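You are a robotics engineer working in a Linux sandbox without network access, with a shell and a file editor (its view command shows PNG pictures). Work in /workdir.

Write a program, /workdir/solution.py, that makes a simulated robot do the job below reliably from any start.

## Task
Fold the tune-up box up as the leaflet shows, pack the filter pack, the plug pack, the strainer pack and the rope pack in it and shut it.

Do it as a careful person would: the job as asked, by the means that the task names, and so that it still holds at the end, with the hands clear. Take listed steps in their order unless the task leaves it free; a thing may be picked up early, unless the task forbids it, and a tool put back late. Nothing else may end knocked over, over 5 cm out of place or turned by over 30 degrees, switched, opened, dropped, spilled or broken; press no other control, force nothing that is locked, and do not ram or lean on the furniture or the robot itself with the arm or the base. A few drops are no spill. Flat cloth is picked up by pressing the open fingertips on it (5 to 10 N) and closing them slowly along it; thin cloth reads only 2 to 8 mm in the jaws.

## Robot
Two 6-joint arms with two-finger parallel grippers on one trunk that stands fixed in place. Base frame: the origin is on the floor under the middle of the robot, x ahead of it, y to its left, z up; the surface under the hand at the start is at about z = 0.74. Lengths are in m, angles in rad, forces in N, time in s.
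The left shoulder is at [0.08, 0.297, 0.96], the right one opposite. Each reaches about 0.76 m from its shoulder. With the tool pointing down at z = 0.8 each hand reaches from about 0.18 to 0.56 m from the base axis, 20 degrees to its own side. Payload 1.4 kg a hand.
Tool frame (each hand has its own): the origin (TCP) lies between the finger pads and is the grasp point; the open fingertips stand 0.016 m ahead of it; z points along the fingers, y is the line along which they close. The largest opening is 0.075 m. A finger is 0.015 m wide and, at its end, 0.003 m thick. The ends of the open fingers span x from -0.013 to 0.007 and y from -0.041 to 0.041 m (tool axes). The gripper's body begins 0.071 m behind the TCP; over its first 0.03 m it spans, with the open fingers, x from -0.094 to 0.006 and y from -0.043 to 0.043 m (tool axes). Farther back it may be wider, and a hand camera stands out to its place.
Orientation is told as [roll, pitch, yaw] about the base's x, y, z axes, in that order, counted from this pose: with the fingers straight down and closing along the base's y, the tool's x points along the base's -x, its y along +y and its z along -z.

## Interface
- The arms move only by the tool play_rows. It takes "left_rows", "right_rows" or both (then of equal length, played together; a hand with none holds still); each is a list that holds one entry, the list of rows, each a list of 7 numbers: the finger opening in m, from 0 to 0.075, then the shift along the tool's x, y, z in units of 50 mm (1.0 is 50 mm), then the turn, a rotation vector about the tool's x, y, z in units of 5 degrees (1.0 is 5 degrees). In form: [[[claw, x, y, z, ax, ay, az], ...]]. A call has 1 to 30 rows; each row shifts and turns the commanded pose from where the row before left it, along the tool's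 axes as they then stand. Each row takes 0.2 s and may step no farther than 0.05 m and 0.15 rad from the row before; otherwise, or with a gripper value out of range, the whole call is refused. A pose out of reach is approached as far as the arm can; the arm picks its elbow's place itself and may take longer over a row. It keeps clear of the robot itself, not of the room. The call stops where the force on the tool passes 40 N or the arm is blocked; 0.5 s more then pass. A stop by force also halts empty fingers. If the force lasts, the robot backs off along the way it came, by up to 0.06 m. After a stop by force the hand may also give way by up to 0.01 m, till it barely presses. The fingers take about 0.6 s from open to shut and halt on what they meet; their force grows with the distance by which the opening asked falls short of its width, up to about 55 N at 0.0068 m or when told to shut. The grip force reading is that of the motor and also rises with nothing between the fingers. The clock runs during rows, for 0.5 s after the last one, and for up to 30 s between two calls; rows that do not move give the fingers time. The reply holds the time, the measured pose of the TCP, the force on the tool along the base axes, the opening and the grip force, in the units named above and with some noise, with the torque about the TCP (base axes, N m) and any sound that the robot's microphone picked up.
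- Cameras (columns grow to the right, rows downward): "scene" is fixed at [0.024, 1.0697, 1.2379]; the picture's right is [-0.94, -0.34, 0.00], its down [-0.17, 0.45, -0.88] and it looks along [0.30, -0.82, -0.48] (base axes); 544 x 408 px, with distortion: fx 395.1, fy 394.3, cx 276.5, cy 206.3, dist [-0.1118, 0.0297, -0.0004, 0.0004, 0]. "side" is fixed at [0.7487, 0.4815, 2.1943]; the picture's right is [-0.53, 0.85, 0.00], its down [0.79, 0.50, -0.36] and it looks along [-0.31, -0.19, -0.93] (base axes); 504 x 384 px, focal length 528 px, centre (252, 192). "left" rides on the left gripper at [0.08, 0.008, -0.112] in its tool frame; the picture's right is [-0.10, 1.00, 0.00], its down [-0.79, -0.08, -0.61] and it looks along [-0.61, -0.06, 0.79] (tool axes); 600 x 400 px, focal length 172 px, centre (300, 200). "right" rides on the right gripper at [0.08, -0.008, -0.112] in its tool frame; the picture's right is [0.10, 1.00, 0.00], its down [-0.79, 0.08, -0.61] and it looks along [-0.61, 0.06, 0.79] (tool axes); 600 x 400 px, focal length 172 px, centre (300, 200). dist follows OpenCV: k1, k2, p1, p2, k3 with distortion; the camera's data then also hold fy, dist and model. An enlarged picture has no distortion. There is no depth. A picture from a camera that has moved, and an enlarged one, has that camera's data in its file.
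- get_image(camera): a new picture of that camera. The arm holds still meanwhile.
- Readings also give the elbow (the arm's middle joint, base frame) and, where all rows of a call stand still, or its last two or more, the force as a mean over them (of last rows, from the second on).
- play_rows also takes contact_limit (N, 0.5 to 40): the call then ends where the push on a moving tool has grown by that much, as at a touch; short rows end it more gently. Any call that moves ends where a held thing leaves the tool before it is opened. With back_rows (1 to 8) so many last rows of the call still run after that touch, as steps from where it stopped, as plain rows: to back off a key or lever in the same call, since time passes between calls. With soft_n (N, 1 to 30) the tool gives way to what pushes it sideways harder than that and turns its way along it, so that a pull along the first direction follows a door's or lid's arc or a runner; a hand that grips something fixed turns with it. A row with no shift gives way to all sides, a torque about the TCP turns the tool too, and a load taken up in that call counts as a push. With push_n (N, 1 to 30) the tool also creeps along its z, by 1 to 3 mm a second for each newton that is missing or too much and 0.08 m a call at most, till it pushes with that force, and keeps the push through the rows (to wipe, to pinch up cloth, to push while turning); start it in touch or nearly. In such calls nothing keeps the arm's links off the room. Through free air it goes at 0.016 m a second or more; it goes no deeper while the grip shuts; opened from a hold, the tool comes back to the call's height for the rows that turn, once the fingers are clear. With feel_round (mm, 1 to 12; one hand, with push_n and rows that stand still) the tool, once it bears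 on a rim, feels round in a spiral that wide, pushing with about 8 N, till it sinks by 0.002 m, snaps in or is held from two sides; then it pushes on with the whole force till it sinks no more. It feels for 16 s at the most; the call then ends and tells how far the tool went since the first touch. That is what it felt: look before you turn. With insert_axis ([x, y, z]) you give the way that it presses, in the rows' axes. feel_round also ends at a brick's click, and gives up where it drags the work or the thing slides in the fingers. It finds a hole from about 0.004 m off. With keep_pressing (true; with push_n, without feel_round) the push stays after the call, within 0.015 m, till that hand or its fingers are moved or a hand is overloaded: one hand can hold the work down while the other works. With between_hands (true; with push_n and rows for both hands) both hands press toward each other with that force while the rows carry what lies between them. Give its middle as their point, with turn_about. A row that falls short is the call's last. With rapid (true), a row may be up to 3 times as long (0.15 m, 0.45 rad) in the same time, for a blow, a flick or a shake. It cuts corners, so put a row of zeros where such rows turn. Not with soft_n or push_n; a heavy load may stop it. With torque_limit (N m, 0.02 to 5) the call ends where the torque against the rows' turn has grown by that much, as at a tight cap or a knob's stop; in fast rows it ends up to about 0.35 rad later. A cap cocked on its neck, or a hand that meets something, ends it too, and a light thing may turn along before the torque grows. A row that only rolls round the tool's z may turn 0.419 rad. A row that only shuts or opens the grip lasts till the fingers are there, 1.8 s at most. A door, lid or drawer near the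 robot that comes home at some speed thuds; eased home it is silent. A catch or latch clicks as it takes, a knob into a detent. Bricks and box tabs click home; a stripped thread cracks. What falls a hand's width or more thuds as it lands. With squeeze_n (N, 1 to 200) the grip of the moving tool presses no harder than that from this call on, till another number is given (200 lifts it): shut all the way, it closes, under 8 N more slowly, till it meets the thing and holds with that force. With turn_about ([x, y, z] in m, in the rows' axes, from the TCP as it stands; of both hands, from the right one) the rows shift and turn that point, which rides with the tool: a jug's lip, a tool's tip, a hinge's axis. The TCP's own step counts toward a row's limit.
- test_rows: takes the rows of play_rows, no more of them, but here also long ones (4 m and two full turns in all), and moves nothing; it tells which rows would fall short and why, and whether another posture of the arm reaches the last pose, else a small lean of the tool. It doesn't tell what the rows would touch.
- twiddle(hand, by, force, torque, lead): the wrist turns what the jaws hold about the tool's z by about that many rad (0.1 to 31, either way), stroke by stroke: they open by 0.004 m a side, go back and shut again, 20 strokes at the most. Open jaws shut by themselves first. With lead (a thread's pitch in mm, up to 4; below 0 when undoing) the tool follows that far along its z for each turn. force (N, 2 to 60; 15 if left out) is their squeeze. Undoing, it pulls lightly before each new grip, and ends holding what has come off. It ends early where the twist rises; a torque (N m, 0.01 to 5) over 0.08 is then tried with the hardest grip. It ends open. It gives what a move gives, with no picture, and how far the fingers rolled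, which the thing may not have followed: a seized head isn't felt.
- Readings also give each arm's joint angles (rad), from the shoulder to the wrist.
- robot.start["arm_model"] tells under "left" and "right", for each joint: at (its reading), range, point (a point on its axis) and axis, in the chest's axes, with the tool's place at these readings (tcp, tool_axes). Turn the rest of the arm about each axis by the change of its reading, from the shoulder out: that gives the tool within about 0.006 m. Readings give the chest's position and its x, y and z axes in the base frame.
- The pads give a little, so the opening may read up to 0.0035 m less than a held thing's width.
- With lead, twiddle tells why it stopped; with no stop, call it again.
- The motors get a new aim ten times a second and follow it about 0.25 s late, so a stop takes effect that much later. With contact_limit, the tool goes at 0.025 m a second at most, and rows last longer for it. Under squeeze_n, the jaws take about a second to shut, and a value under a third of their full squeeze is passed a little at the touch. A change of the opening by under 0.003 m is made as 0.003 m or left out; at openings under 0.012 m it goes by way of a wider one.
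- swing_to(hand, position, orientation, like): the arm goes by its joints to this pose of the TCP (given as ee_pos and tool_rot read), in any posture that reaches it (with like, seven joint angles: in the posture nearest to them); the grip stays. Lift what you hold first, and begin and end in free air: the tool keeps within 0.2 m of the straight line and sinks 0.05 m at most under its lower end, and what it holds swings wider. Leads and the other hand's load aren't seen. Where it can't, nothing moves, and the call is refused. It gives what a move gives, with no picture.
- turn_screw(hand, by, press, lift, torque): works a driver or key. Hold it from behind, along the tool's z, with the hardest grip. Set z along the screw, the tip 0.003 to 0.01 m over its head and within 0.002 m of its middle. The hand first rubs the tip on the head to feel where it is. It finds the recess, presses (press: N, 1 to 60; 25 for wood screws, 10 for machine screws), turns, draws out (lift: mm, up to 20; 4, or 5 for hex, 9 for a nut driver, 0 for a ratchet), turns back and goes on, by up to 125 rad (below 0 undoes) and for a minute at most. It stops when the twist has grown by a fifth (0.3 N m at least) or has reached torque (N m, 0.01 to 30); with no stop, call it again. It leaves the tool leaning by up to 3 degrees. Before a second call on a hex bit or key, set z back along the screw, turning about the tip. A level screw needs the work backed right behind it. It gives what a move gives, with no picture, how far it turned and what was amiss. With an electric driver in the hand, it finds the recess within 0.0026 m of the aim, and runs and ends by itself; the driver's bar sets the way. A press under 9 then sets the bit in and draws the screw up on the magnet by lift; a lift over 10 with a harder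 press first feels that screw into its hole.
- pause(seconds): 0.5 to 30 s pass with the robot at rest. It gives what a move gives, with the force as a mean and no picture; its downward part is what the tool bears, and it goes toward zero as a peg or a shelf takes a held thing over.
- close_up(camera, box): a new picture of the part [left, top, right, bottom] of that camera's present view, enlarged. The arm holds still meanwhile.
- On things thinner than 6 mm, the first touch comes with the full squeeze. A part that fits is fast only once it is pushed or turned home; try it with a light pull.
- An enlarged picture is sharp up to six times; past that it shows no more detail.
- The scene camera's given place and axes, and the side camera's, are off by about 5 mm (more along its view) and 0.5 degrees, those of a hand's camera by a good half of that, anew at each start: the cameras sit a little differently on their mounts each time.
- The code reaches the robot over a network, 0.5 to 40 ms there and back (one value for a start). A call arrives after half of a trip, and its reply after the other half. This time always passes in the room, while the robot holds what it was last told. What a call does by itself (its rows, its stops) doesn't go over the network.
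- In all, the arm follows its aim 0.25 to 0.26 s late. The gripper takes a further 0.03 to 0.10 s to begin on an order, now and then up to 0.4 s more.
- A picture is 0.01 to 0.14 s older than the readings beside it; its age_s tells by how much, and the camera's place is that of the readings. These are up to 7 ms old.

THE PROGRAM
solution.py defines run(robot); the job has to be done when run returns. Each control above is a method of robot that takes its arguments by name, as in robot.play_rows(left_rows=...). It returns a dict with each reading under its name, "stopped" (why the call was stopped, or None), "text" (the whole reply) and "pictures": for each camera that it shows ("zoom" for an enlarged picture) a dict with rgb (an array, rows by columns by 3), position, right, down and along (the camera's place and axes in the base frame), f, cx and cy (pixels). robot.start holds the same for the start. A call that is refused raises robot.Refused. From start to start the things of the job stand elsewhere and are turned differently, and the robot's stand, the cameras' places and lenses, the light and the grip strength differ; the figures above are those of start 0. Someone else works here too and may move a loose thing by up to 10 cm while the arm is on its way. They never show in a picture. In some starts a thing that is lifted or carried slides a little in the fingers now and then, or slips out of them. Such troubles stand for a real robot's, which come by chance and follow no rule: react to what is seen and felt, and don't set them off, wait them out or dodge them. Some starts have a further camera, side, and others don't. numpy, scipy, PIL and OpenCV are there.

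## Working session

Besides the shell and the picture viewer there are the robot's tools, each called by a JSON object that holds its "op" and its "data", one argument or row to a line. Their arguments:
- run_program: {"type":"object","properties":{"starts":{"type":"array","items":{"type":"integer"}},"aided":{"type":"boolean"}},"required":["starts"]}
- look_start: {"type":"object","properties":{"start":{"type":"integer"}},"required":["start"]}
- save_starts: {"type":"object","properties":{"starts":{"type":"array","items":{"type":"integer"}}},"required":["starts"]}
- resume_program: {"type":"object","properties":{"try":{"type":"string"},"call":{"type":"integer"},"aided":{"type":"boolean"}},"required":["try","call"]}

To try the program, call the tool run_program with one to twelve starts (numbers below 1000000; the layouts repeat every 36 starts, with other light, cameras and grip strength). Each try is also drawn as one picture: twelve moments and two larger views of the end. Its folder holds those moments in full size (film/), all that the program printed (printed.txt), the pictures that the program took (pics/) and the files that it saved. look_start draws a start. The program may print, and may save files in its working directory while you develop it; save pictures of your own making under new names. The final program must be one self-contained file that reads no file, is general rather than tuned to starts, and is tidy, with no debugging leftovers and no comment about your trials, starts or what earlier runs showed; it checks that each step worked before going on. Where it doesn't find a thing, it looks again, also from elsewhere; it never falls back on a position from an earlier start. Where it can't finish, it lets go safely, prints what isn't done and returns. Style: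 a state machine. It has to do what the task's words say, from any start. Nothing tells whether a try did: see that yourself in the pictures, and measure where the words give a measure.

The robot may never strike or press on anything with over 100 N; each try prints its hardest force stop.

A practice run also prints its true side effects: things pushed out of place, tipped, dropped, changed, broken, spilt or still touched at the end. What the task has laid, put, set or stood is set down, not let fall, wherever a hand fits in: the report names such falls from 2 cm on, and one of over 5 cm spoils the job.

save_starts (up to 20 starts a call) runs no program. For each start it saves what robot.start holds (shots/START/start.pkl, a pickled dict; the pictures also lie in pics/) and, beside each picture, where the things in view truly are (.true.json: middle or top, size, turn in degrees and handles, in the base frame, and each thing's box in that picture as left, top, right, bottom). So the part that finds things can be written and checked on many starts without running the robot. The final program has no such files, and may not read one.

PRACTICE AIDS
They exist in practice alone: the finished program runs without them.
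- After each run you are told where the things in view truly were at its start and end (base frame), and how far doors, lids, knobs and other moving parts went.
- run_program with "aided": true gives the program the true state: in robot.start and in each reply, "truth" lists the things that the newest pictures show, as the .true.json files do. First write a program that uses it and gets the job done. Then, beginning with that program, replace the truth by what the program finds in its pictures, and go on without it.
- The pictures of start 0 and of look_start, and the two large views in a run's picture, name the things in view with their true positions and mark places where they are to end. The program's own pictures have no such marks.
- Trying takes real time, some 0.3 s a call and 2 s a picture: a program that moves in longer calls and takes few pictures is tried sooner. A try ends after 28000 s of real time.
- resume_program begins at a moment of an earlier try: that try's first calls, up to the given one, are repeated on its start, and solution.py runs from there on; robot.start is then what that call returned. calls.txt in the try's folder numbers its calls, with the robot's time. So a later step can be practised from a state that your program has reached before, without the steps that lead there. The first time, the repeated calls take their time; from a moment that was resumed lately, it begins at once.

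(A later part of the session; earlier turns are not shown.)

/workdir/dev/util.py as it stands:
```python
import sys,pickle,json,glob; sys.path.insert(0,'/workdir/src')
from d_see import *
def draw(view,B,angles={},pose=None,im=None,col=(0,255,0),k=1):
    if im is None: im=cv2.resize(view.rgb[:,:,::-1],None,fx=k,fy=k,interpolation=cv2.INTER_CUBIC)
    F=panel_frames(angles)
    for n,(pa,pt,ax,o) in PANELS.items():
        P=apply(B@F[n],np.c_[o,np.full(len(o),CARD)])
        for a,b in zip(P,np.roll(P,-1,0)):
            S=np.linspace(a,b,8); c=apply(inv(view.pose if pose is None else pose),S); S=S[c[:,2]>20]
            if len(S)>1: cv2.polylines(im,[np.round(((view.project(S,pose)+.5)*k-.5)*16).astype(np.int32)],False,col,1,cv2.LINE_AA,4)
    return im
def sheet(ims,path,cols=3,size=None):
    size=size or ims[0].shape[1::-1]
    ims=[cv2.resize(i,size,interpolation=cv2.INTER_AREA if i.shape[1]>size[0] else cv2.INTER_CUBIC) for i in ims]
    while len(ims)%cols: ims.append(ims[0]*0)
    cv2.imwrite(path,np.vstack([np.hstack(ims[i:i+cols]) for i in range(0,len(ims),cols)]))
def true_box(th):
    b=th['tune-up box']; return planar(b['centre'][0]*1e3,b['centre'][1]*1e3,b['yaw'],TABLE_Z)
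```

{"op": "run_program", "data": {
  "starts": [200,201,202,203,204,205,206,207]
}}

```text
start 200: the program ran to its end; ended at 1473 s after 893 calls; force stops 0; side effects: none; picture: runs/131_start200/film.png
truly, at the start (base frame, m): tune-up box middle [0.441, 0.077, 0.741], turned 17.0 degrees; filter pack middle [0.479, -0.231, 0.753], turned 70.0 degrees; tune-up box inside top [0.441, 0.079, 0.743], turned 17.0 degrees; plug pack middle [0.529, -0.364, 0.752], turned 39.0 degrees; strainer pack middle [0.372, -0.174, 0.754], turned 168.0 degrees; rope pack middle [0.611, -0.221, 0.752], turned 128.0 degrees; tune-up box left side middle [0.324, 0.041, 0.741], turned to 0.0 degrees (shut 90.0, open 0.0); tune-up box left back ear middle [0.291, 0.149, 0.741], turned to 0.0 degrees (shut 90.0, open 0.0); tune-up box left front ear middle [0.357, -0.067, 0.741], turned to -0.0 degrees (shut 90.0, open 0.0); tune-up box back wall middle [0.408, 0.185, 0.741], turned to -0.0 degrees (shut 90.0, open 0.0); tune-up box front wall middle [0.475, -0.031, 0.741], turned to -0.0 degrees (shut 90.0, open 0.0); tune-up box left lid wing middle [0.268, 0.259, 0.741], turned to 0.0 degrees (shut 90.0, open 0.0); tune-up box wall top middle [0.483, -0.06, 0.741], turned to -0.0 degrees (shut 90.0, open 0.0); tune-up box inner wall middle [0.492, -0.088, 0.741], turned to -0.0 degrees (shut 90.0, open 0.0); tune-up box lid middle [0.377, 0.289, 0.741], turned to -0.0 degrees (shut 90.0, open 0.0); tune-up box right side middle [0.559, 0.113, 0.741], turned to 0.0 degrees (shut 90.0, open 0.0)
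truly, at the end (base frame, m): tune-up box middle [0.385, -0.021, 0.741], turned 1.0 degrees; filter pack middle [0.411, -0.051, 0.756], turned 1.0 degrees; tune-up box inside top [0.385, -0.019, 0.743], turned 1.0 degrees; plug pack middle [0.332, -0.039, 0.755], turned 91.0 degrees; strainer pack middle [0.355, 0.032, 0.757], turned -179.0 degrees; rope pack middle [0.431, 0.017, 0.755], turned -179.0 degrees; tune-up box left front ear middle [0.32, -0.106, 0.768], turned to 89.6 degrees (shut 90.0, open 0.0); tune-up box wall top middle [0.387, -0.105, 0.795], turned to 80.0 degrees (shut 90.0, open 0.0); tune-up box front wall middle [0.387, -0.108, 0.768], turned to 89.6 degrees (shut 90.0, open 0.0); tune-up box inner wall middle [0.387, -0.101, 0.77], turned to 99.1 degrees (shut 90.0, open 0.0); tune-up box lid flap middle [0.387, -0.096, 0.771], turned to 86.8 degrees (shut 90.0, open 0.0); tune-up box left back ear middle [0.317, 0.061, 0.768], turned to 89.5 degrees (shut 90.0, open 0.0); tune-up box right front ear middle [0.454, -0.103, 0.768], turned to 89.6 degrees (shut 90.0, open 0.0); tune-up box back wall middle [0.384, 0.067, 0.768], turned to 87.7 degrees (shut 90.0, open 0.0); tune-up box left side middle [0.289, -0.023, 0.768], turned to 90.0 degrees (shut 90.0, open 0.0); tune-up box left lid wing middle [0.293, -0.019, 0.773], turned to 88.1 degrees (shut 90.0, open 0.0)
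truly, parts that move: tune-up box left side turns from 90 (shut) to 0 (open) degrees: 0 at the start, 0 to 138.3 on the way, 90 at the end; tune-up box left back ear turns from 90 (shut) to 0 (open) degrees: 0 at the start, -5.5 to 142.9 on the way, 89.5 at the end; tune-up box left front ear turns from 90 (shut) to 0 (open) degrees: -0 at the start, -5.4 to 140 on the way, 89.6 at the end; tune-up box back wall turns from 90 (shut) to 0 (open) degrees: -0 at the start, -0 to 90.5 on the way, 87.7 at the end; tune-up box front wall turns from 90 (shut) to 0 (open) degrees: -0 at the start, -0.1 to 92.1 on the way, 89.6 at the end; tune-up box left lid wing turns from 90 (shut) to 0 (open) degrees: 0 at the start, 0 to 146.4 on the way, 88.1 at the end; tune-up box wall top turns from 90 (shut) to 0 (open) degrees: -0 at the start, -0 to 80.3 on the way, 80 at the end; tune-up box inner wall turns from 90 (shut) to 0 (open) degrees: -0 at the start, -0.1 to 121.5 on the way, 99.1 at the end
The box is folded, packed and shut.

start 201: the program ran to its end; ended at 1587 s after 1006 calls; force stops 0; side effects: kit box lid is still touched; picture: runs/131_start201/film.png
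truly, at the start (base frame, m): tune-up box middle [0.462, 0.039, 0.741], turned -1.0 degrees; filter pack middle [0.372, -0.276, 0.753], turned 173.0 degrees; tune-up box inside top [0.462, 0.041, 0.743], turned -1.0 degrees; plug pack middle [0.489, -0.223, 0.752], turned 16.0 degrees; strainer pack middle [0.621, -0.353, 0.754], turned 8.0 degrees; rope pack middle [0.631, -0.236, 0.752], turned -141.0 degrees; tune-up box left side middle [0.339, 0.042, 0.741], turned to 0.0 degrees (shut 90.0, open 0.0); tune-up box left front ear middle [0.337, -0.071, 0.741], turned to -0.0 degrees (shut 90.0, open 0.0); tune-up box left back ear middle [0.341, 0.154, 0.741], turned to 0.0 degrees (shut 90.0, open 0.0); tune-up box front wall middle [0.46, -0.074, 0.741], turned to -0.0 degrees (shut 90.0, open 0.0); tune-up box inner wall middle [0.459, -0.133, 0.741], turned to -0.0 degrees (shut 90.0, open 0.0); tune-up box wall top middle [0.459, -0.104, 0.741], turned to -0.0 degrees (shut 90.0, open 0.0); tune-up box back wall middle [0.464, 0.153, 0.741], turned to -0.0 degrees (shut 90.0, open 0.0); tune-up box left lid wing middle [0.354, 0.266, 0.741], turned to 0.0 degrees (shut 90.0, open 0.0); tune-up box lid middle [0.466, 0.261, 0.741], turned to 0.0 degrees (shut 90.0, open 0.0); tune-up box right side middle [0.585, 0.037, 0.741], turned to 0.0 degrees (shut 90.0, open 0.0)
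truly, at the end (base frame, m): tune-up box middle [0.359, -0.323, 0.741], turned 25.0 degrees; filter pack middle [0.391, -0.334, 0.756], turned -153.0 degrees; tune-up box inside top [0.359, -0.322, 0.743], turned 25.0 degrees; plug pack middle [0.311, -0.363, 0.755], turned 115.0 degrees; strainer pack middle [0.296, -0.288, 0.757], turned 25.0 degrees; rope pack middle [0.374, -0.266, 0.755], turned -154.0 degrees; tune-up box left lid wing middle [0.261, -0.342, 0.856], turned to 75.1 degrees (shut 90.0, open 0.0); tune-up box lid flap middle [0.367, -0.34, 0.921], turned to 88.0 degrees (shut 90.0, open 0.0); tune-up box lid middle [0.341, -0.284, 0.864], turned to 33.1 degrees (shut 90.0, open 0.0); tune-up box left side middle [0.271, -0.365, 0.768], turned to 88.5 degrees (shut 90.0, open 0.0); tune-up box left front ear middle [0.334, -0.428, 0.769], turned to 89.9 degrees (shut 90.0, open 0.0); tune-up box wall top middle [0.395, -0.399, 0.795], turned to 77.7 degrees (shut 90.0, open 0.0); tune-up box left back ear middle [0.262, -0.277, 0.769], turned to 89.5 degrees (shut 90.0, open 0.0); tune-up box inner wall middle [0.393, -0.395, 0.77], turned to 101.4 degrees (shut 90.0, open 0.0); tune-up box front wall middle [0.396, -0.402, 0.768], turned to 89.6 degrees (shut 90.0, open 0.0); tune-up box back wall middle [0.322, -0.245, 0.768], turned to 89.1 degrees (shut 90.0, open 0.0)
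truly, parts that move: tune-up box left side turns from 90 (shut) to 0 (open) degrees: 0 at the start, 0 to 134.3 on the way, 88.5 at the end; tune-up box left front ear turns from 90 (shut) to 0 (open) degrees: -0 at the start, -0.8 to 140 on the way, 89.9 at the end; tune-up box left back ear turns from 90 (shut) to 0 (open) degrees: 0 at the start, -0.8 to 138.8 on the way, 89.5 at the end; tune-up box front wall turns from 90 (shut) to 0 (open) degrees: -0 at the start, -0.1 to 91.2 on the way, 89.6 at the end; tune-up box inner wall turns from 90 (shut) to 0 (open) degrees: -0 at the start, -0.2 to 123.7 on the way, 101.4 at the end; tune-up box wall top turns from 90 (shut) to 0 (open) degrees: -0 at the start, -0 to 85.5 on the way, 77.7 at the end; tune-up box back wall turns from 90 (shut) to 0 (open) degrees: -0 at the start, -0.1 to 90.7 on the way, 89.1 at the end; tune-up box left lid wing turns from 90 (shut) to 0 (open) degrees: 0 at the start, 0 to 138.4 on the way, 75.1 at the end
raise_sides: a pose is out of the arm's reach
shut_lid: the flap has landed on something
shut_lid: the box is not to be made out
shut_lid: the box is not to be made out
shut_lid: the box is not to be made out
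shut_lid: the box is not to be made out
shut_lid: the box is not to be made out
shut_lid: the box is not to be made out
shut_lid: the box is not to be made out
shut_lid: the box is not to be made out
shut_lid: the box is not to be made out
shut_lid: the box is not to be made out
shut_lid: the box is not to be made out
shut_lid: the box is not to be made out
shut_lid: the box is not to be made out
shut_lid: the box is not to be made out
shut_lid: the box is not to be made out
shut_lid: the box is not to be made out
shut_lid: the box is not to be made out
shut_lid: the box is not to be made out
shut_lid: the box is not to be made out
shut_lid: the box is not to be made out
shut_lid: the box is not to be made out
shut_lid: the box is not to be made out
shut_lid: the box is not to be made out
shut_lid: the box is not to be made out
Not done: stopped at 'shut lid' (can't get over the troubles).

start 202: the program ran to its end; ended at 1577 s after 987 calls; force stops 0; side effects: none; picture: runs/131_start202/film.png
truly, at the start (base frame, m): tune-up box middle [0.428, 0.184, 0.741], turned 22.0 degrees; filter pack middle [0.41, -0.169, 0.753], turned 173.0 degrees; tune-up box inside top [0.427, 0.186, 0.743], turned 22.0 degrees; plug pack middle [0.426, -0.076, 0.752], turned 170.0 degrees; strainer pack middle [0.297, -0.152, 0.754], turned 75.0 degrees; rope pack middle [0.554, -0.229, 0.752], turned -102.0 degrees; tune-up box left side middle [0.314, 0.137, 0.741], turned to 0.0 degrees (shut 90.0, open 0.0); tune-up box left back ear middle [0.271, 0.241, 0.741], turned to 0.0 degrees (shut 90.0, open 0.0); tune-up box left front ear middle [0.357, 0.033, 0.741], turned to -0.0 degrees (shut 90.0, open 0.0); tune-up box back wall middle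 [0.385, 0.289, 0.741], turned to -0.0 degrees (shut 90.0, open 0.0); tune-up box front wall middle [0.471, 0.079, 0.741], turned to -0.0 degrees (shut 90.0, open 0.0); tune-up box left lid wing middle [0.238, 0.349, 0.741], turned to 0.0 degrees (shut 90.0, open 0.0); tune-up box wall top middle [0.483, 0.052, 0.741], turned to -0.0 degrees (shut 90.0, open 0.0); tune-up box inner wall middle [0.494, 0.025, 0.741], turned to -0.0 degrees (shut 90.0, open 0.0); tune-up box lid middle [0.344, 0.389, 0.741], turned to 0.0 degrees (shut 90.0, open 0.0); tune-up box right side middle [0.542, 0.231, 0.741], turned to 0.0 degrees (shut 90.0, open 0.0)
truly, at the end (base frame, m): tune-up box middle [0.392, -0.017, 0.741], turned 0.0 degrees; filter pack middle [0.417, -0.046, 0.756], turned 180.0 degrees; tune-up box inside top [0.392, -0.016, 0.743], turned 0.0 degrees; plug pack middle [0.333, -0.036, 0.755], turned -89.0 degrees; strainer pack middle [0.354, 0.038, 0.757], turned 0.0 degrees; rope pack middle [0.431, 0.018, 0.755], turned -179.0 degrees; tune-up box left front ear middle [0.325, -0.101, 0.768], turned to 89.6 degrees (shut 90.0, open 0.0); tune-up box wall top middle [0.393, -0.101, 0.795], turned to 82.9 degrees (shut 90.0, open 0.0); tune-up box front wall middle [0.393, -0.104, 0.768], turned to 89.5 degrees (shut 90.0, open 0.0); tune-up box inner wall middle [0.393, -0.097, 0.769], turned to 96.3 degrees (shut 90.0, open 0.0); tune-up box lid flap middle [0.392, -0.092, 0.77], turned to 86.5 degrees (shut 90.0, open 0.0); tune-up box left back ear middle [0.324, 0.066, 0.768], turned to 89.5 degrees (shut 90.0, open 0.0); tune-up box back wall middle [0.392, 0.07, 0.768], turned to 87.7 degrees (shut 90.0, open 0.0); tune-up box right front ear middle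 [0.46, -0.1, 0.768], turned to 89.6 degrees (shut 90.0, open 0.0); tune-up box left side middle [0.295, -0.018, 0.768], turned to 89.4 degrees (shut 90.0, open 0.0); tune-up box left lid wing middle [0.3, -0.014, 0.772], turned to 88.6 degrees (shut 90.0, open 0.0)
truly, parts that move: tune-up box left side turns from 90 (shut) to 0 (open) degrees: 0 at the start, 0 to 137.7 on the way, 89.4 at the end; tune-up box left back ear turns from 90 (shut) to 0 (open) degrees: 0 at the start, -4.6 to 139 on the way, 89.5 at the end; tune-up box left front ear turns from 90 (shut) to 0 (open) degrees: -0 at the start, -4.5 to 142.6 on the way, 89.6 at the end; tune-up box back wall turns from 90 (shut) to 0 (open) degrees: -0 at the start, -0.3 to 90.5 on the way, 87.7 at the end; tune-up box front wall turns from 90 (shut) to 0 (open) degrees: -0 at the start, -0.1 to 91.1 on the way, 89.5 at the end; tune-up box left lid wing turns from 90 (shut) to 0 (open) degrees: 0 at the start, 0 to 150.2 on the way, 88.6 at the end; tune-up box wall top turns from 90 (shut) to 0 (open) degrees: -0 at the start, -0 to 83.2 on the way, 82.9 at the end; tune-up box inner wall turns from 90 (shut) to 0 (open) degrees: -0 at the start, -0.1 to 124.3 on the way, 96.3 at the end
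make_room: the plug pack is not where it was
fold_lid_edges: the arm was stopped: out of reach
The box is folded, packed and shut.

start 203: the program ran to its end; ended at 1592 s after 995 calls; force stops 2, the hardest at 40 N; side effects: none; picture: runs/131_start203/film.png
truly, at the start (base frame, m): tune-up box middle [0.415, 0.18, 0.741], turned -14.0 degrees; filter pack middle [0.231, -0.087, 0.753], turned -91.0 degrees; tune-up box inside top [0.415, 0.181, 0.743], turned -14.0 degrees; plug pack middle [0.468, -0.179, 0.752], turned 49.0 degrees; strainer pack middle [0.293, -0.104, 0.754], turned 91.0 degrees; rope pack middle [0.365, -0.267, 0.752], turned -131.0 degrees; tune-up box left front ear middle [0.268, 0.1, 0.741], turned to -0.0 degrees (shut 90.0, open 0.0); tune-up box front wall middle [0.388, 0.07, 0.741], turned to -0.0 degrees (shut 90.0, open 0.0); tune-up box wall top middle [0.381, 0.041, 0.741], turned to -0.0 degrees (shut 90.0, open 0.0); tune-up box left side middle [0.295, 0.209, 0.741], turned to 0.0 degrees (shut 90.0, open 0.0); tune-up box inner wall middle [0.374, 0.012, 0.741], turned to -0.0 degrees (shut 90.0, open 0.0); tune-up box right front ear middle [0.507, 0.041, 0.741], turned to -0.0 degrees (shut 90.0, open 0.0); tune-up box left back ear middle [0.322, 0.318, 0.741], turned to 0.0 degrees (shut 90.0, open 0.0); tune-up box back wall middle [0.442, 0.29, 0.741], turned to -0.0 degrees (shut 90.0, open 0.0); tune-up box right side middle [0.534, 0.15, 0.741], turned to 0.0 degrees (shut 90.0, open 0.0); tune-up box right back ear middle [0.561, 0.26, 0.741], turned to 0.0 degrees (shut 90.0, open 0.0)
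truly, at the end (base frame, m): tune-up box middle [0.39, -0.024, 0.741], turned 4.0 degrees; filter pack middle [0.415, -0.056, 0.756], turned -176.0 degrees; tune-up box inside top [0.39, -0.022, 0.743], turned 4.0 degrees; strainer pack middle [0.348, 0.028, 0.757], turned 3.0 degrees; tune-up box left front ear middle [0.328, -0.112, 0.768], turned to 89.6 degrees (shut 90.0, open 0.0); tune-up box wall top middle [0.395, -0.107, 0.795], turned to 82.7 degrees (shut 90.0, open 0.0); tune-up box front wall middle [0.395, -0.111, 0.768], turned to 89.5 degrees (shut 90.0, open 0.0); tune-up box inner wall middle [0.395, -0.104, 0.769], turned to 96.4 degrees (shut 90.0, open 0.0); tune-up box lid flap middle [0.395, -0.099, 0.766], turned to 85.3 degrees (shut 90.0, open 0.0); tune-up box left back ear middle [0.318, 0.055, 0.768], turned to 89.5 degrees (shut 90.0, open 0.0); tune-up box right front ear middle [0.462, -0.103, 0.768], turned to 89.6 degrees (shut 90.0, open 0.0); tune-up box left side middle [0.294, -0.03, 0.768], turned to 90.8 degrees (shut 90.0, open 0.0); tune-up box left lid wing middle [0.299, -0.025, 0.77], turned to 92.4 degrees (shut 90.0, open 0.0); tune-up box back wall middle [0.384, 0.063, 0.768], turned to 87.8 degrees (shut 90.0, open 0.0); tune-up box lid middle [0.389, -0.017, 0.791], turned to 94.5 degrees (shut 90.0, open 0.0)
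truly, parts that move: tune-up box left front ear turns from 90 (shut) to 0 (open) degrees: -0 at the start, -0.8 to 144 on the way, 89.6 at the end; tune-up box front wall turns from 90 (shut) to 0 (open) degrees: -0 at the start, -0.1 to 92.8 on the way, 89.5 at the end; tune-up box wall top turns from 90 (shut) to 0 (open) degrees: -0 at the start, -0 to 83 on the way, 82.7 at the end; tune-up box left side turns from 90 (shut) to 0 (open) degrees: 0 at the start, 0 to 134.9 on the way, 90.8 at the end; tune-up box inner wall turns from 90 (shut) to 0 (open) degrees: -0 at the start, -0 to 124.2 on the way, 96.4 at the end; tune-up box right front ear turns from 90 (shut) to 0 (open) degrees: -0 at the start, -1.2 to 144.9 on the way, 89.6 at the end; tune-up box left back ear turns from 90 (shut) to 0 (open) degrees: 0 at the start, -0.8 to 140.1 on the way, 89.5 at the end; tune-up box back wall turns from 90 (shut) to 0 (open) degrees: -0 at the start, -0.2 to 90.5 on the way, 87.8 at the end
raise_sides: the arm was stopped: stopped in row 3 (left hand): the force on the tool passed its limit at 40 N (the readings are from after the stop); the commanded pose is now the measured one
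raise_sides: the arm was stopped: stopped in row 4 (left hand): the force on the tool passed its limit at 40 N (the readings are from after the stop); the commanded pose is now the measured one
raise_sides: a pose is out of the arm's reach
The box is folded, packed and shut.

start 204: the program ran to its end; ended at 1156 s after 723 calls; force stops 7, the hardest at 54 N; side effects: none; picture: runs/131_start204/film.png
truly, at the start (base frame, m): tune-up box middle [0.481, 0.108, 0.741], turned 16.0 degrees; filter pack middle [0.257, 0.05, 0.753], turned 6.0 degrees; tune-up box inside top [0.48, 0.11, 0.743], turned 16.0 degrees; plug pack middle [0.332, -0.136, 0.752], turned -16.0 degrees; strainer pack middle [0.432, -0.168, 0.754], turned -71.0 degrees; rope pack middle [0.636, -0.144, 0.752], turned 87.0 degrees; tune-up box left back ear middle [0.332, 0.184, 0.741], turned to 0.0 degrees (shut 90.0, open 0.0); tune-up box left side middle [0.362, 0.075, 0.741], turned to 0.0 degrees (shut 90.0, open 0.0); tune-up box left front ear middle [0.392, -0.033, 0.741], turned to -0.0 degrees (shut 90.0, open 0.0); tune-up box left lid wing middle [0.312, 0.295, 0.741], turned to 0.0 degrees (shut 90.0, open 0.0); tune-up box back wall middle [0.45, 0.217, 0.741], turned to -0.0 degrees (shut 90.0, open 0.0); tune-up box inner wall middle [0.527, -0.058, 0.741], turned to -0.0 degrees (shut 90.0, open 0.0); tune-up box wall top middle [0.519, -0.03, 0.741], turned to -0.0 degrees (shut 90.0, open 0.0); tune-up box lid middle [0.421, 0.322, 0.741], turned to 0.0 degrees (shut 90.0, open 0.0); tune-up box front wall middle [0.511, -0.001, 0.741], turned to -0.0 degrees (shut 90.0, open 0.0); tune-up box lid flap middle [0.394, 0.421, 0.741], turned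 to 0.0 degrees (shut 90.0, open 0.0)
truly, at the end (base frame, m): tune-up box middle [0.368, 0.035, 0.742], turned -4.0 degrees; filter pack middle [0.498, -0.355, 0.753], turned 90.0 degrees; tune-up box inside top [0.368, 0.037, 0.743], turned -4.0 degrees; plug pack middle [0.379, -0.404, 0.752], turned 0.0 degrees; strainer pack middle [0.264, -0.405, 0.754], turned -180.0 degrees; rope pack middle [0.602, -0.379, 0.752], turned 1.0 degrees; tune-up box left lid wing middle [0.272, 0.268, 0.742], turned to 0.0 degrees (shut 90.0, open 0.0); tune-up box lid flap middle [0.392, 0.359, 0.742], turned to 0.0 degrees (shut 90.0, open 0.0); tune-up box lid middle [0.384, 0.256, 0.741], turned to 0.0 degrees (shut 90.0, open 0.0); tune-up box left back ear middle [0.3, 0.128, 0.774], turned to 82.3 degrees (shut 90.0, open 0.0); tune-up box inner wall middle [0.357, -0.103, 0.793], turned to 64.0 degrees (shut 90.0, open 0.0); tune-up box back wall middle [0.376, 0.148, 0.742], turned to -0.0 degrees (shut 90.0, open 0.0); tune-up box wall top middle [0.357, -0.102, 0.765], turned to 6.4 degrees (shut 90.0, open 0.0); tune-up box right lid wing middle [0.497, 0.251, 0.742], turned to 0.1 degrees (shut 90.0, open 0.0); tune-up box left front ear middle [0.284, -0.054, 0.773], turned to 65.3 degrees (shut 90.0, open 0.0); tune-up box front wall middle [0.359, -0.075, 0.752], turned to 24.0 degrees (shut 90.0, open 0.0)
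truly, parts that move: tune-up box left back ear turns from 90 (shut) to 0 (open) degrees: 0 at the start, 0 to 144.2 on the way, 82.3 at the end; tune-up box left side turns from 90 (shut) to 0 (open) degrees: 0 at the start, 0 to 130.5 on the way, 76.6 at the end; tune-up box left front ear turns from 90 (shut) to 0 (open) degrees: -0 at the start, -0 to 136.5 on the way, 65.3 at the end; tune-up box left lid wing turns from 90 (shut) to 0 (open) degrees: 0 at the start, 0 to 0 on the way, 0 at the end; tune-up box back wall turns from 90 (shut) to 0 (open) degrees: -0 at the start, -0.4 to 0.3 on the way, -0 at the end; tune-up box inner wall turns from 90 (shut) to 0 (open) degrees: -0 at the start, -0.1 to 109.5 on the way, 64 at the end; tune-up box wall top turns from 90 (shut) to 0 (open) degrees: -0 at the start, -0.5 to 18.3 on the way, 6.4 at the end; tune-up box lid turns from 90 (shut) to 0 (open) degrees: 0 at the start, -0.1 to 0.1 on the way, 0 at the end
roll_front_wall: the arm was stopped: stopped in row 7 (right hand): the force on the tool passed its limit at 41 N (the readings are from after the stop); the commanded pose is now the measured one
roll_front_wall: the arm was stopped: out of reach
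roll_front_wall: the arm was stopped: stopped in row 4 (right hand): the force on the tool passed its limit at 53 N (the readings are from after the stop); the commanded pose is now the measured one
roll_front_wall: the arm was stopped: stopped in row 5 (right hand): the force on the tool passed its limit at 54 N (the readings are from after the stop); the commanded pose is now the measured one
Not done: stopped at 'roll front wall' (can't lock the front wall).

start 205: the program ran to its end; ended at 1573 s after 944 calls; force stops 0; side effects: none; picture: runs/131_start205/film.png
truly, at the start (base frame, m): tune-up box middle [0.507, 0.214, 0.741], turned 26.0 degrees; filter pack middle [0.417, -0.055, 0.753], turned 176.0 degrees; tune-up box inside top [0.506, 0.215, 0.743], turned 26.0 degrees; plug pack middle [0.59, -0.075, 0.752], turned -139.0 degrees; strainer pack middle [0.527, -0.164, 0.754], turned 8.0 degrees; rope pack middle [0.667, -0.174, 0.752], turned 46.0 degrees; tune-up box left side middle [0.395, 0.16, 0.741], turned to 0.0 degrees (shut 90.0, open 0.0); tune-up box left back ear middle [0.347, 0.262, 0.741], turned to 0.0 degrees (shut 90.0, open 0.0); tune-up box left front ear middle [0.444, 0.059, 0.741], turned to -0.0 degrees (shut 90.0, open 0.0); tune-up box back wall middle [0.458, 0.316, 0.741], turned to -0.0 degrees (shut 90.0, open 0.0); tune-up box front wall middle [0.555, 0.111, 0.741], turned to -0.0 degrees (shut 90.0, open 0.0); tune-up box left lid wing middle [0.308, 0.368, 0.741], turned to 0.0 degrees (shut 90.0, open 0.0); tune-up box wall top middle [0.568, 0.084, 0.741], turned to -0.0 degrees (shut 90.0, open 0.0); tune-up box inner wall middle [0.581, 0.058, 0.741], turned to -0.0 degrees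 (shut 90.0, open 0.0); tune-up box lid middle [0.411, 0.413, 0.741], turned to 0.0 degrees (shut 90.0, open 0.0); tune-up box right side middle [0.618, 0.267, 0.741], turned to 0.0 degrees (shut 90.0, open 0.0)
truly, at the end (base frame, m): tune-up box middle [0.387, -0.025, 0.741], turned 1.0 degrees; filter pack middle [0.411, -0.053, 0.756], turned -180.0 degrees; tune-up box inside top [0.387, -0.023, 0.743], turned 1.0 degrees; plug pack middle [0.333, -0.039, 0.755], turned -89.0 degrees; strainer pack middle [0.36, 0.035, 0.757], turned 0.0 degrees; rope pack middle [0.435, 0.01, 0.755], turned 1.0 degrees; tune-up box left front ear middle [0.321, -0.109, 0.768], turned to 89.6 degrees (shut 90.0, open 0.0); tune-up box wall top middle [0.388, -0.108, 0.795], turned to 84.0 degrees (shut 90.0, open 0.0); tune-up box front wall middle [0.388, -0.112, 0.768], turned to 89.5 degrees (shut 90.0, open 0.0); tune-up box inner wall middle [0.388, -0.104, 0.769], turned to 95.2 degrees (shut 90.0, open 0.0); tune-up box lid flap middle [0.388, -0.1, 0.773], turned to 87.5 degrees (shut 90.0, open 0.0); tune-up box left back ear middle [0.318, 0.058, 0.768], turned to 89.5 degrees (shut 90.0, open 0.0); tune-up box right front ear middle [0.455, -0.107, 0.768], turned to 89.6 degrees (shut 90.0, open 0.0); tune-up box back wall middle [0.386, 0.063, 0.768], turned to 87.6 degrees (shut 90.0, open 0.0); tune-up box left side middle [0.29, -0.026, 0.768], turned to 90.2 degrees (shut 90.0, open 0.0); tune-up box left lid wing middle [0.295, -0.022, 0.774], turned to 91.8 degrees (shut 90.0, open 0.0)
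truly, parts that move: tune-up box left side turns from 90 (shut) to 0 (open) degrees: 0 at the start, 0 to 138.5 on the way, 90.2 at the end; tune-up box left back ear turns from 90 (shut) to 0 (open) degrees: 0 at the start, -6 to 141.1 on the way, 89.5 at the end; tune-up box left front ear turns from 90 (shut) to 0 (open) degrees: -0 at the start, -5.9 to 134.9 on the way, 89.6 at the end; tune-up box back wall turns from 90 (shut) to 0 (open) degrees: -0 at the start, -0 to 90.5 on the way, 87.6 at the end; tune-up box front wall turns from 90 (shut) to 0 (open) degrees: -0 at the start, -0.1 to 91.2 on the way, 89.5 at the end; tune-up box left lid wing turns from 90 (shut) to 0 (open) degrees: 0 at the start, 0 to 155 on the way, 91.8 at the end; tune-up box wall top turns from 90 (shut) to 0 (open) degrees: -0 at the start, -0 to 84.2 on the way, 84 at the end; tune-up box inner wall turns from 90 (shut) to 0 (open) degrees: -0 at the start, -0.1 to 121.4 on the way, 95.2 at the end
make_room: the filter pack is not where it was
turn_ears: the fingers found nothing to press on
The box is folded, packed and shut.

start 206: the program ran to its end; ended at 1513 s after 944 calls; force stops 0; side effects: none; picture: runs/131_start206/film.png
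truly, at the start (base frame, m): tune-up box middle [0.362, 0.246, 0.741], turned 38.0 degrees; filter pack middle [0.231, 0.006, 0.753], turned 0.0 degrees; tune-up box inside top [0.36, 0.247, 0.743], turned 38.0 degrees; plug pack middle [0.244, -0.099, 0.752], turned -35.0 degrees; strainer pack middle [0.424, -0.038, 0.754], turned 147.0 degrees; rope pack middle [0.338, -0.013, 0.752], turned -84.0 degrees; tune-up box left front ear middle [0.334, 0.081, 0.741], turned to -0.0 degrees (shut 90.0, open 0.0); tune-up box left side middle [0.265, 0.17, 0.741], turned to 0.0 degrees (shut 90.0, open 0.0); tune-up box back wall middle [0.292, 0.335, 0.741], turned to -0.0 degrees (shut 90.0, open 0.0); tune-up box left back ear middle [0.195, 0.259, 0.741], turned to 0.0 degrees (shut 90.0, open 0.0); tune-up box front wall middle [0.431, 0.157, 0.741], turned to -0.0 degrees (shut 90.0, open 0.0); tune-up box right side middle [0.458, 0.322, 0.741], turned to 0.0 degrees (shut 90.0, open 0.0); tune-up box wall top middle [0.45, 0.133, 0.741], turned to -0.0 degrees (shut 90.0, open 0.0); tune-up box right back ear middle [0.389, 0.41, 0.741], turned to 0.0 degrees (shut 90.0, open 0.0); tune-up box inner wall middle [0.468, 0.11, 0.741], turned to -0.0 degrees (shut 90.0, open 0.0); tune-up box lid middle [0.225, 0.42, 0.741], turned to -0.0 degrees (shut 90.0, open 0.0)
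truly, at the end (base frame, m): tune-up box middle [0.374, 0.005, 0.741], turned 0.0 degrees; filter pack middle [0.396, -0.025, 0.756], turned 0.0 degrees; tune-up box inside top [0.374, 0.007, 0.743], turned 0.0 degrees; plug pack middle [0.316, -0.012, 0.755], turned 90.0 degrees; strainer pack middle [0.335, 0.059, 0.757], turned 180.0 degrees; rope pack middle [0.415, 0.042, 0.755], turned 180.0 degrees; tune-up box left back ear middle [0.306, 0.089, 0.768], turned to 89.5 degrees (shut 90.0, open 0.0); tune-up box left front ear middle [0.307, -0.078, 0.768], turned to 89.6 degrees (shut 90.0, open 0.0); tune-up box back wall middle [0.374, 0.093, 0.768], turned to 87.7 degrees (shut 90.0, open 0.0); tune-up box wall top middle [0.374, -0.078, 0.795], turned to 83.5 degrees (shut 90.0, open 0.0); tune-up box front wall middle [0.374, -0.081, 0.768], turned to 89.5 degrees (shut 90.0, open 0.0); tune-up box inner wall middle [0.374, -0.074, 0.769], turned to 95.7 degrees (shut 90.0, open 0.0); tune-up box lid flap middle [0.374, -0.07, 0.769], turned to 86.3 degrees (shut 90.0, open 0.0); tune-up box right front ear middle [0.441, -0.078, 0.768], turned to 89.6 degrees (shut 90.0, open 0.0); tune-up box left lid wing middle [0.282, 0.009, 0.772], turned to 91.1 degrees (shut 90.0, open 0.0); box folding leaflet middle [0.661, 0.357, 0.873], turned -79.0 degrees
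truly, parts that move: tune-up box left front ear turns from 90 (shut) to 0 (open) degrees: -0 at the start, -8.1 to 138.2 on the way, 89.6 at the end; tune-up box left side turns from 90 (shut) to 0 (open) degrees: 0 at the start, 0 to 140 on the way, 90.1 at the end; tune-up box back wall turns from 90 (shut) to 0 (open) degrees: -0 at the start, -0.4 to 90.5 on the way, 87.7 at the end; tune-up box left back ear turns from 90 (shut) to 0 (open) degrees: 0 at the start, -8.3 to 141.3 on the way, 89.5 at the end; tune-up box front wall turns from 90 (shut) to 0 (open) degrees: -0 at the start, -0.1 to 90.8 on the way, 89.5 at the end; tune-up box right side turns from 90 (shut) to 0 (open) degrees: 0 at the start, 0 to 141.1 on the way, 89.5 at the end; tune-up box wall top turns from 90 (shut) to 0 (open) degrees: -0 at the start, -0 to 84.5 on the way, 83.5 at the end; tune-up box right back ear turns from 90 (shut) to 0 (open) degrees: 0 at the start, -10.6 to 137.9 on the way, 89.6 at the end
The box is folded, packed and shut.

start 207: the program ran to its end; ended at 1748 s after 1049 calls; force stops 0; side effects: none; picture: runs/131_start207/film.png
truly, at the start (base frame, m): tune-up box middle [0.346, 0.22, 0.741], turned 22.0 degrees; filter pack middle [0.248, -0.121, 0.753], turned 109.0 degrees; tune-up box inside top [0.346, 0.222, 0.743], turned 22.0 degrees; plug pack middle [0.503, -0.164, 0.752], turned -136.0 degrees; strainer pack middle [0.619, -0.057, 0.754], turned 110.0 degrees; rope pack middle [0.474, -0.03, 0.752], turned 116.0 degrees; tune-up box left side middle [0.233, 0.173, 0.741], turned to 0.0 degrees (shut 90.0, open 0.0); tune-up box left front ear middle [0.276, 0.069, 0.741], turned to -0.0 degrees (shut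 90.0, open 0.0); tune-up box front wall middle [0.39, 0.116, 0.741], turned to -0.0 degrees (shut 90.0, open 0.0); tune-up box wall top middle [0.401, 0.088, 0.741], turned to -0.0 degrees (shut 90.0, open 0.0); tune-up box inner wall middle [0.412, 0.061, 0.741], turned to -0.0 degrees (shut 90.0, open 0.0); tune-up box left back ear middle [0.19, 0.277, 0.741], turned to 0.0 degrees (shut 90.0, open 0.0); tune-up box back wall middle [0.303, 0.325, 0.741], turned to -0.0 degrees (shut 90.0, open 0.0); tune-up box right front ear middle [0.503, 0.163, 0.741], turned to 0.0 degrees (shut 90.0, open 0.0); tune-up box right side middle [0.46, 0.267, 0.741], turned to 0.0 degrees (shut 90.0, open 0.0); tune-up box right back ear middle [0.417, 0.371, 0.741], turned to 0.0 degrees (shut 90.0, open 0.0)
truly, at the end (base frame, m): tune-up box middle [0.386, -0.03, 0.741], turned 2.0 degrees; filter pack middle [0.41, -0.06, 0.756], turned 1.0 degrees; plug pack middle [0.331, -0.05, 0.755], turned -88.0 degrees; strainer pack middle [0.343, 0.023, 0.758], turned 1.0 degrees; tune-up box wall top middle [0.389, -0.113, 0.795], turned to 86.2 degrees (shut 90.0, open 0.0); tune-up box front wall middle [0.389, -0.117, 0.768], turned to 89.5 degrees (shut 90.0, open 0.0); tune-up box inner wall middle [0.388, -0.109, 0.769], turned to 93.0 degrees (shut 90.0, open 0.0); tune-up box lid flap middle [0.388, -0.105, 0.766], turned to 85.2 degrees (shut 90.0, open 0.0); tune-up box right front ear middle [0.456, -0.111, 0.768], turned to 89.6 degrees (shut 90.0, open 0.0); tune-up box left back ear middle [0.317, 0.052, 0.768], turned to 89.5 degrees (shut 90.0, open 0.0); tune-up box left side middle [0.29, -0.033, 0.768], turned to 90.3 degrees (shut 90.0, open 0.0); tune-up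 box left lid wing middle [0.294, -0.028, 0.77], turned to 90.0 degrees (shut 90.0, open 0.0); tune-up box back wall middle [0.383, 0.058, 0.768], turned to 87.8 degrees (shut 90.0, open 0.0); box folding leaflet middle [0.627, 0.272, 0.873], turned -89.0 degrees; tune-up box lid middle [0.386, -0.023, 0.791], turned to 94.6 degrees (shut 90.0, open 0.0); tune-up box right back ear middle [0.451, 0.056, 0.768], turned to 89.6 degrees (shut 90.0, open 0.0)
truly, parts that move: tune-up box left side turns from 90 (shut) to 0 (open) degrees: 0 at the start, 0 to 139.3 on the way, 90.3 at the end; tune-up box left front ear turns from 90 (shut) to 0 (open) degrees: -0 at the start, -6.7 to 139.4 on the way, 89.9 at the end; tune-up box front wall turns from 90 (shut) to 0 (open) degrees: -0 at the start, -0.1 to 90.7 on the way, 89.5 at the end; tune-up box wall top turns from 90 (shut) to 0 (open) degrees: -0 at the start, -0 to 86.4 on the way, 86.2 at the end; tune-up box inner wall turns from 90 (shut) to 0 (open) degrees: -0 at the start, -0 to 123.5 on the way, 93 at the end; tune-up box left back ear turns from 90 (shut) to 0 (open) degrees: 0 at the start, -6.9 to 141.9 on the way, 89.5 at the end; tune-up box back wall turns from 90 (shut) to 0 (open) degrees: -0 at the start, -1.1 to 90.5 on the way, 87.8 at the end; tune-up box right front ear turns from 90 (shut) to 0 (open) degrees: 0 at the start, -10.5 to 145.9 on the way, 89.6 at the end
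roll_front_wall: a pose is out of the arm's reach
fold_lid_edges: the flap did not bend
The box is folded, packed and shut.
```

```bash
cd /workdir; python3 - <<'E'
import sys,glob; sys.path.insert(0,'dev')
from util import *
import cv2
fs=sorted(glob.glob('runs/131_start201/pics/*.png'),key=lambda f:int(f.split('/')[-1].split('_')[0]))
print([f.split('/')[-1] for f in fs[-82:-66]])
sheet([cv2.imread(f) for f in fs[-78:-69]],'view/a.png',cols=3,size=(600,400))
fs=sorted(glob.glob('runs/131_start204/pics/*.png'),key=lambda f:int(f.split('/')[-1].split('_')[0]))
print([f.split('/')[-1][:-4] for f in fs[-52:]])
E
sed -n 885,940p runs/131_start201/calls.txt | tr '\n' ';'
```

```text
['911_zoom.png', '913_right.png', '920_right.png', '926_right.png', '929_right.png', '937_right.png', '938_right.png', '948_right.png', '950_right.png', '958_left.png', '992_zoom.png', '993_left.png', '994_right.png', '995_zoom.png', '996_left.png', '997_right.png']
['459_right', '460_zoom', '463_left', '495_left', '496_zoom', '498_left', '505_right', '537_zoom', '538_left', '539_right', '540_scene', '541_zoom', '542_zoom', '543_zoom', '545_left', '546_zoom', '553_right', '580_zoom', '581_left', '582_right', '583_scene', '584_zoom', '585_zoom', '587_left', '588_zoom', '597_left', '598_zoom', '600_left', '607_right', '637_zoom', '638_left', '639_right', '640_scene', '641_zoom', '642_zoom', '644_left', '645_zoom', '651_right', '682_zoom', '683_left', '684_right', '685_scene', '686_zoom', '687_zoom', '689_left', '690_zoom', '699_left', '700_zoom', '703_left', '710_right', '767_left', '768_zoom']
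885 1403.6 s play_rows;886 1404.5 s play_rows;887 1405.4 s play_rows;888 1407.7 s play_rows;889 1408.6 s play_rows;890 1409.5 s play_rows;891 1411.1 s play_rows;892 1411.1 s get_image;893 1415.5 s play_rows;894 1415.5 s get_image;895 1416.8 s play_rows;896 1417.8 s play_rows;897 1418.9 s play_rows;898 1419.8 s play_rows;899 1420.7 s play_rows;900 1421.8 s play_rows;901 1425.8 s play_rows;902 1425.8 s get_image;903 1432.5 s play_rows;904 1434.6 s play_rows;905 1439.1 s play_rows;906 1441.9 s play_rows;907 1446.2 s play_rows;908 1447.4 s play_rows;909 1449.9 s play_rows;910 1451.6 s play_rows;911 1452.7 s play_rows;912 1454.3 s play_rows;913 1456.8 s play_rows;914 1457.7 s play_rows;915 1458.6 s play_rows;916 1460.4 s play_rows;917 1463.1 s play_rows;918 1464.2 s play_rows;919 1465.3 s play_rows;920 1466.8 s play_rows;921 1468.0 s play_rows;922 1468.9 s play_rows;923 1470.2 s play_rows;924 1471.1 s play_rows;925 1472.0 s play_rows;926 1473.8 s play_rows;927 1474.9 s play_rows;928 1476.0 s play_rows;929 1477.5 s play_rows;930 1478.4 s play_rows;931 1479.5 s play_rows;932 1481.0 s play_rows;933 1486.6 s play_rows;934 1491.1 s play_rows;935 1491.1 s close_up;936 1491.2 s get_image;937 1491.2 s get_image;938 1494.7 s close_up;939 1494.7 s get_image;940 1494.7 s get_image;
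```

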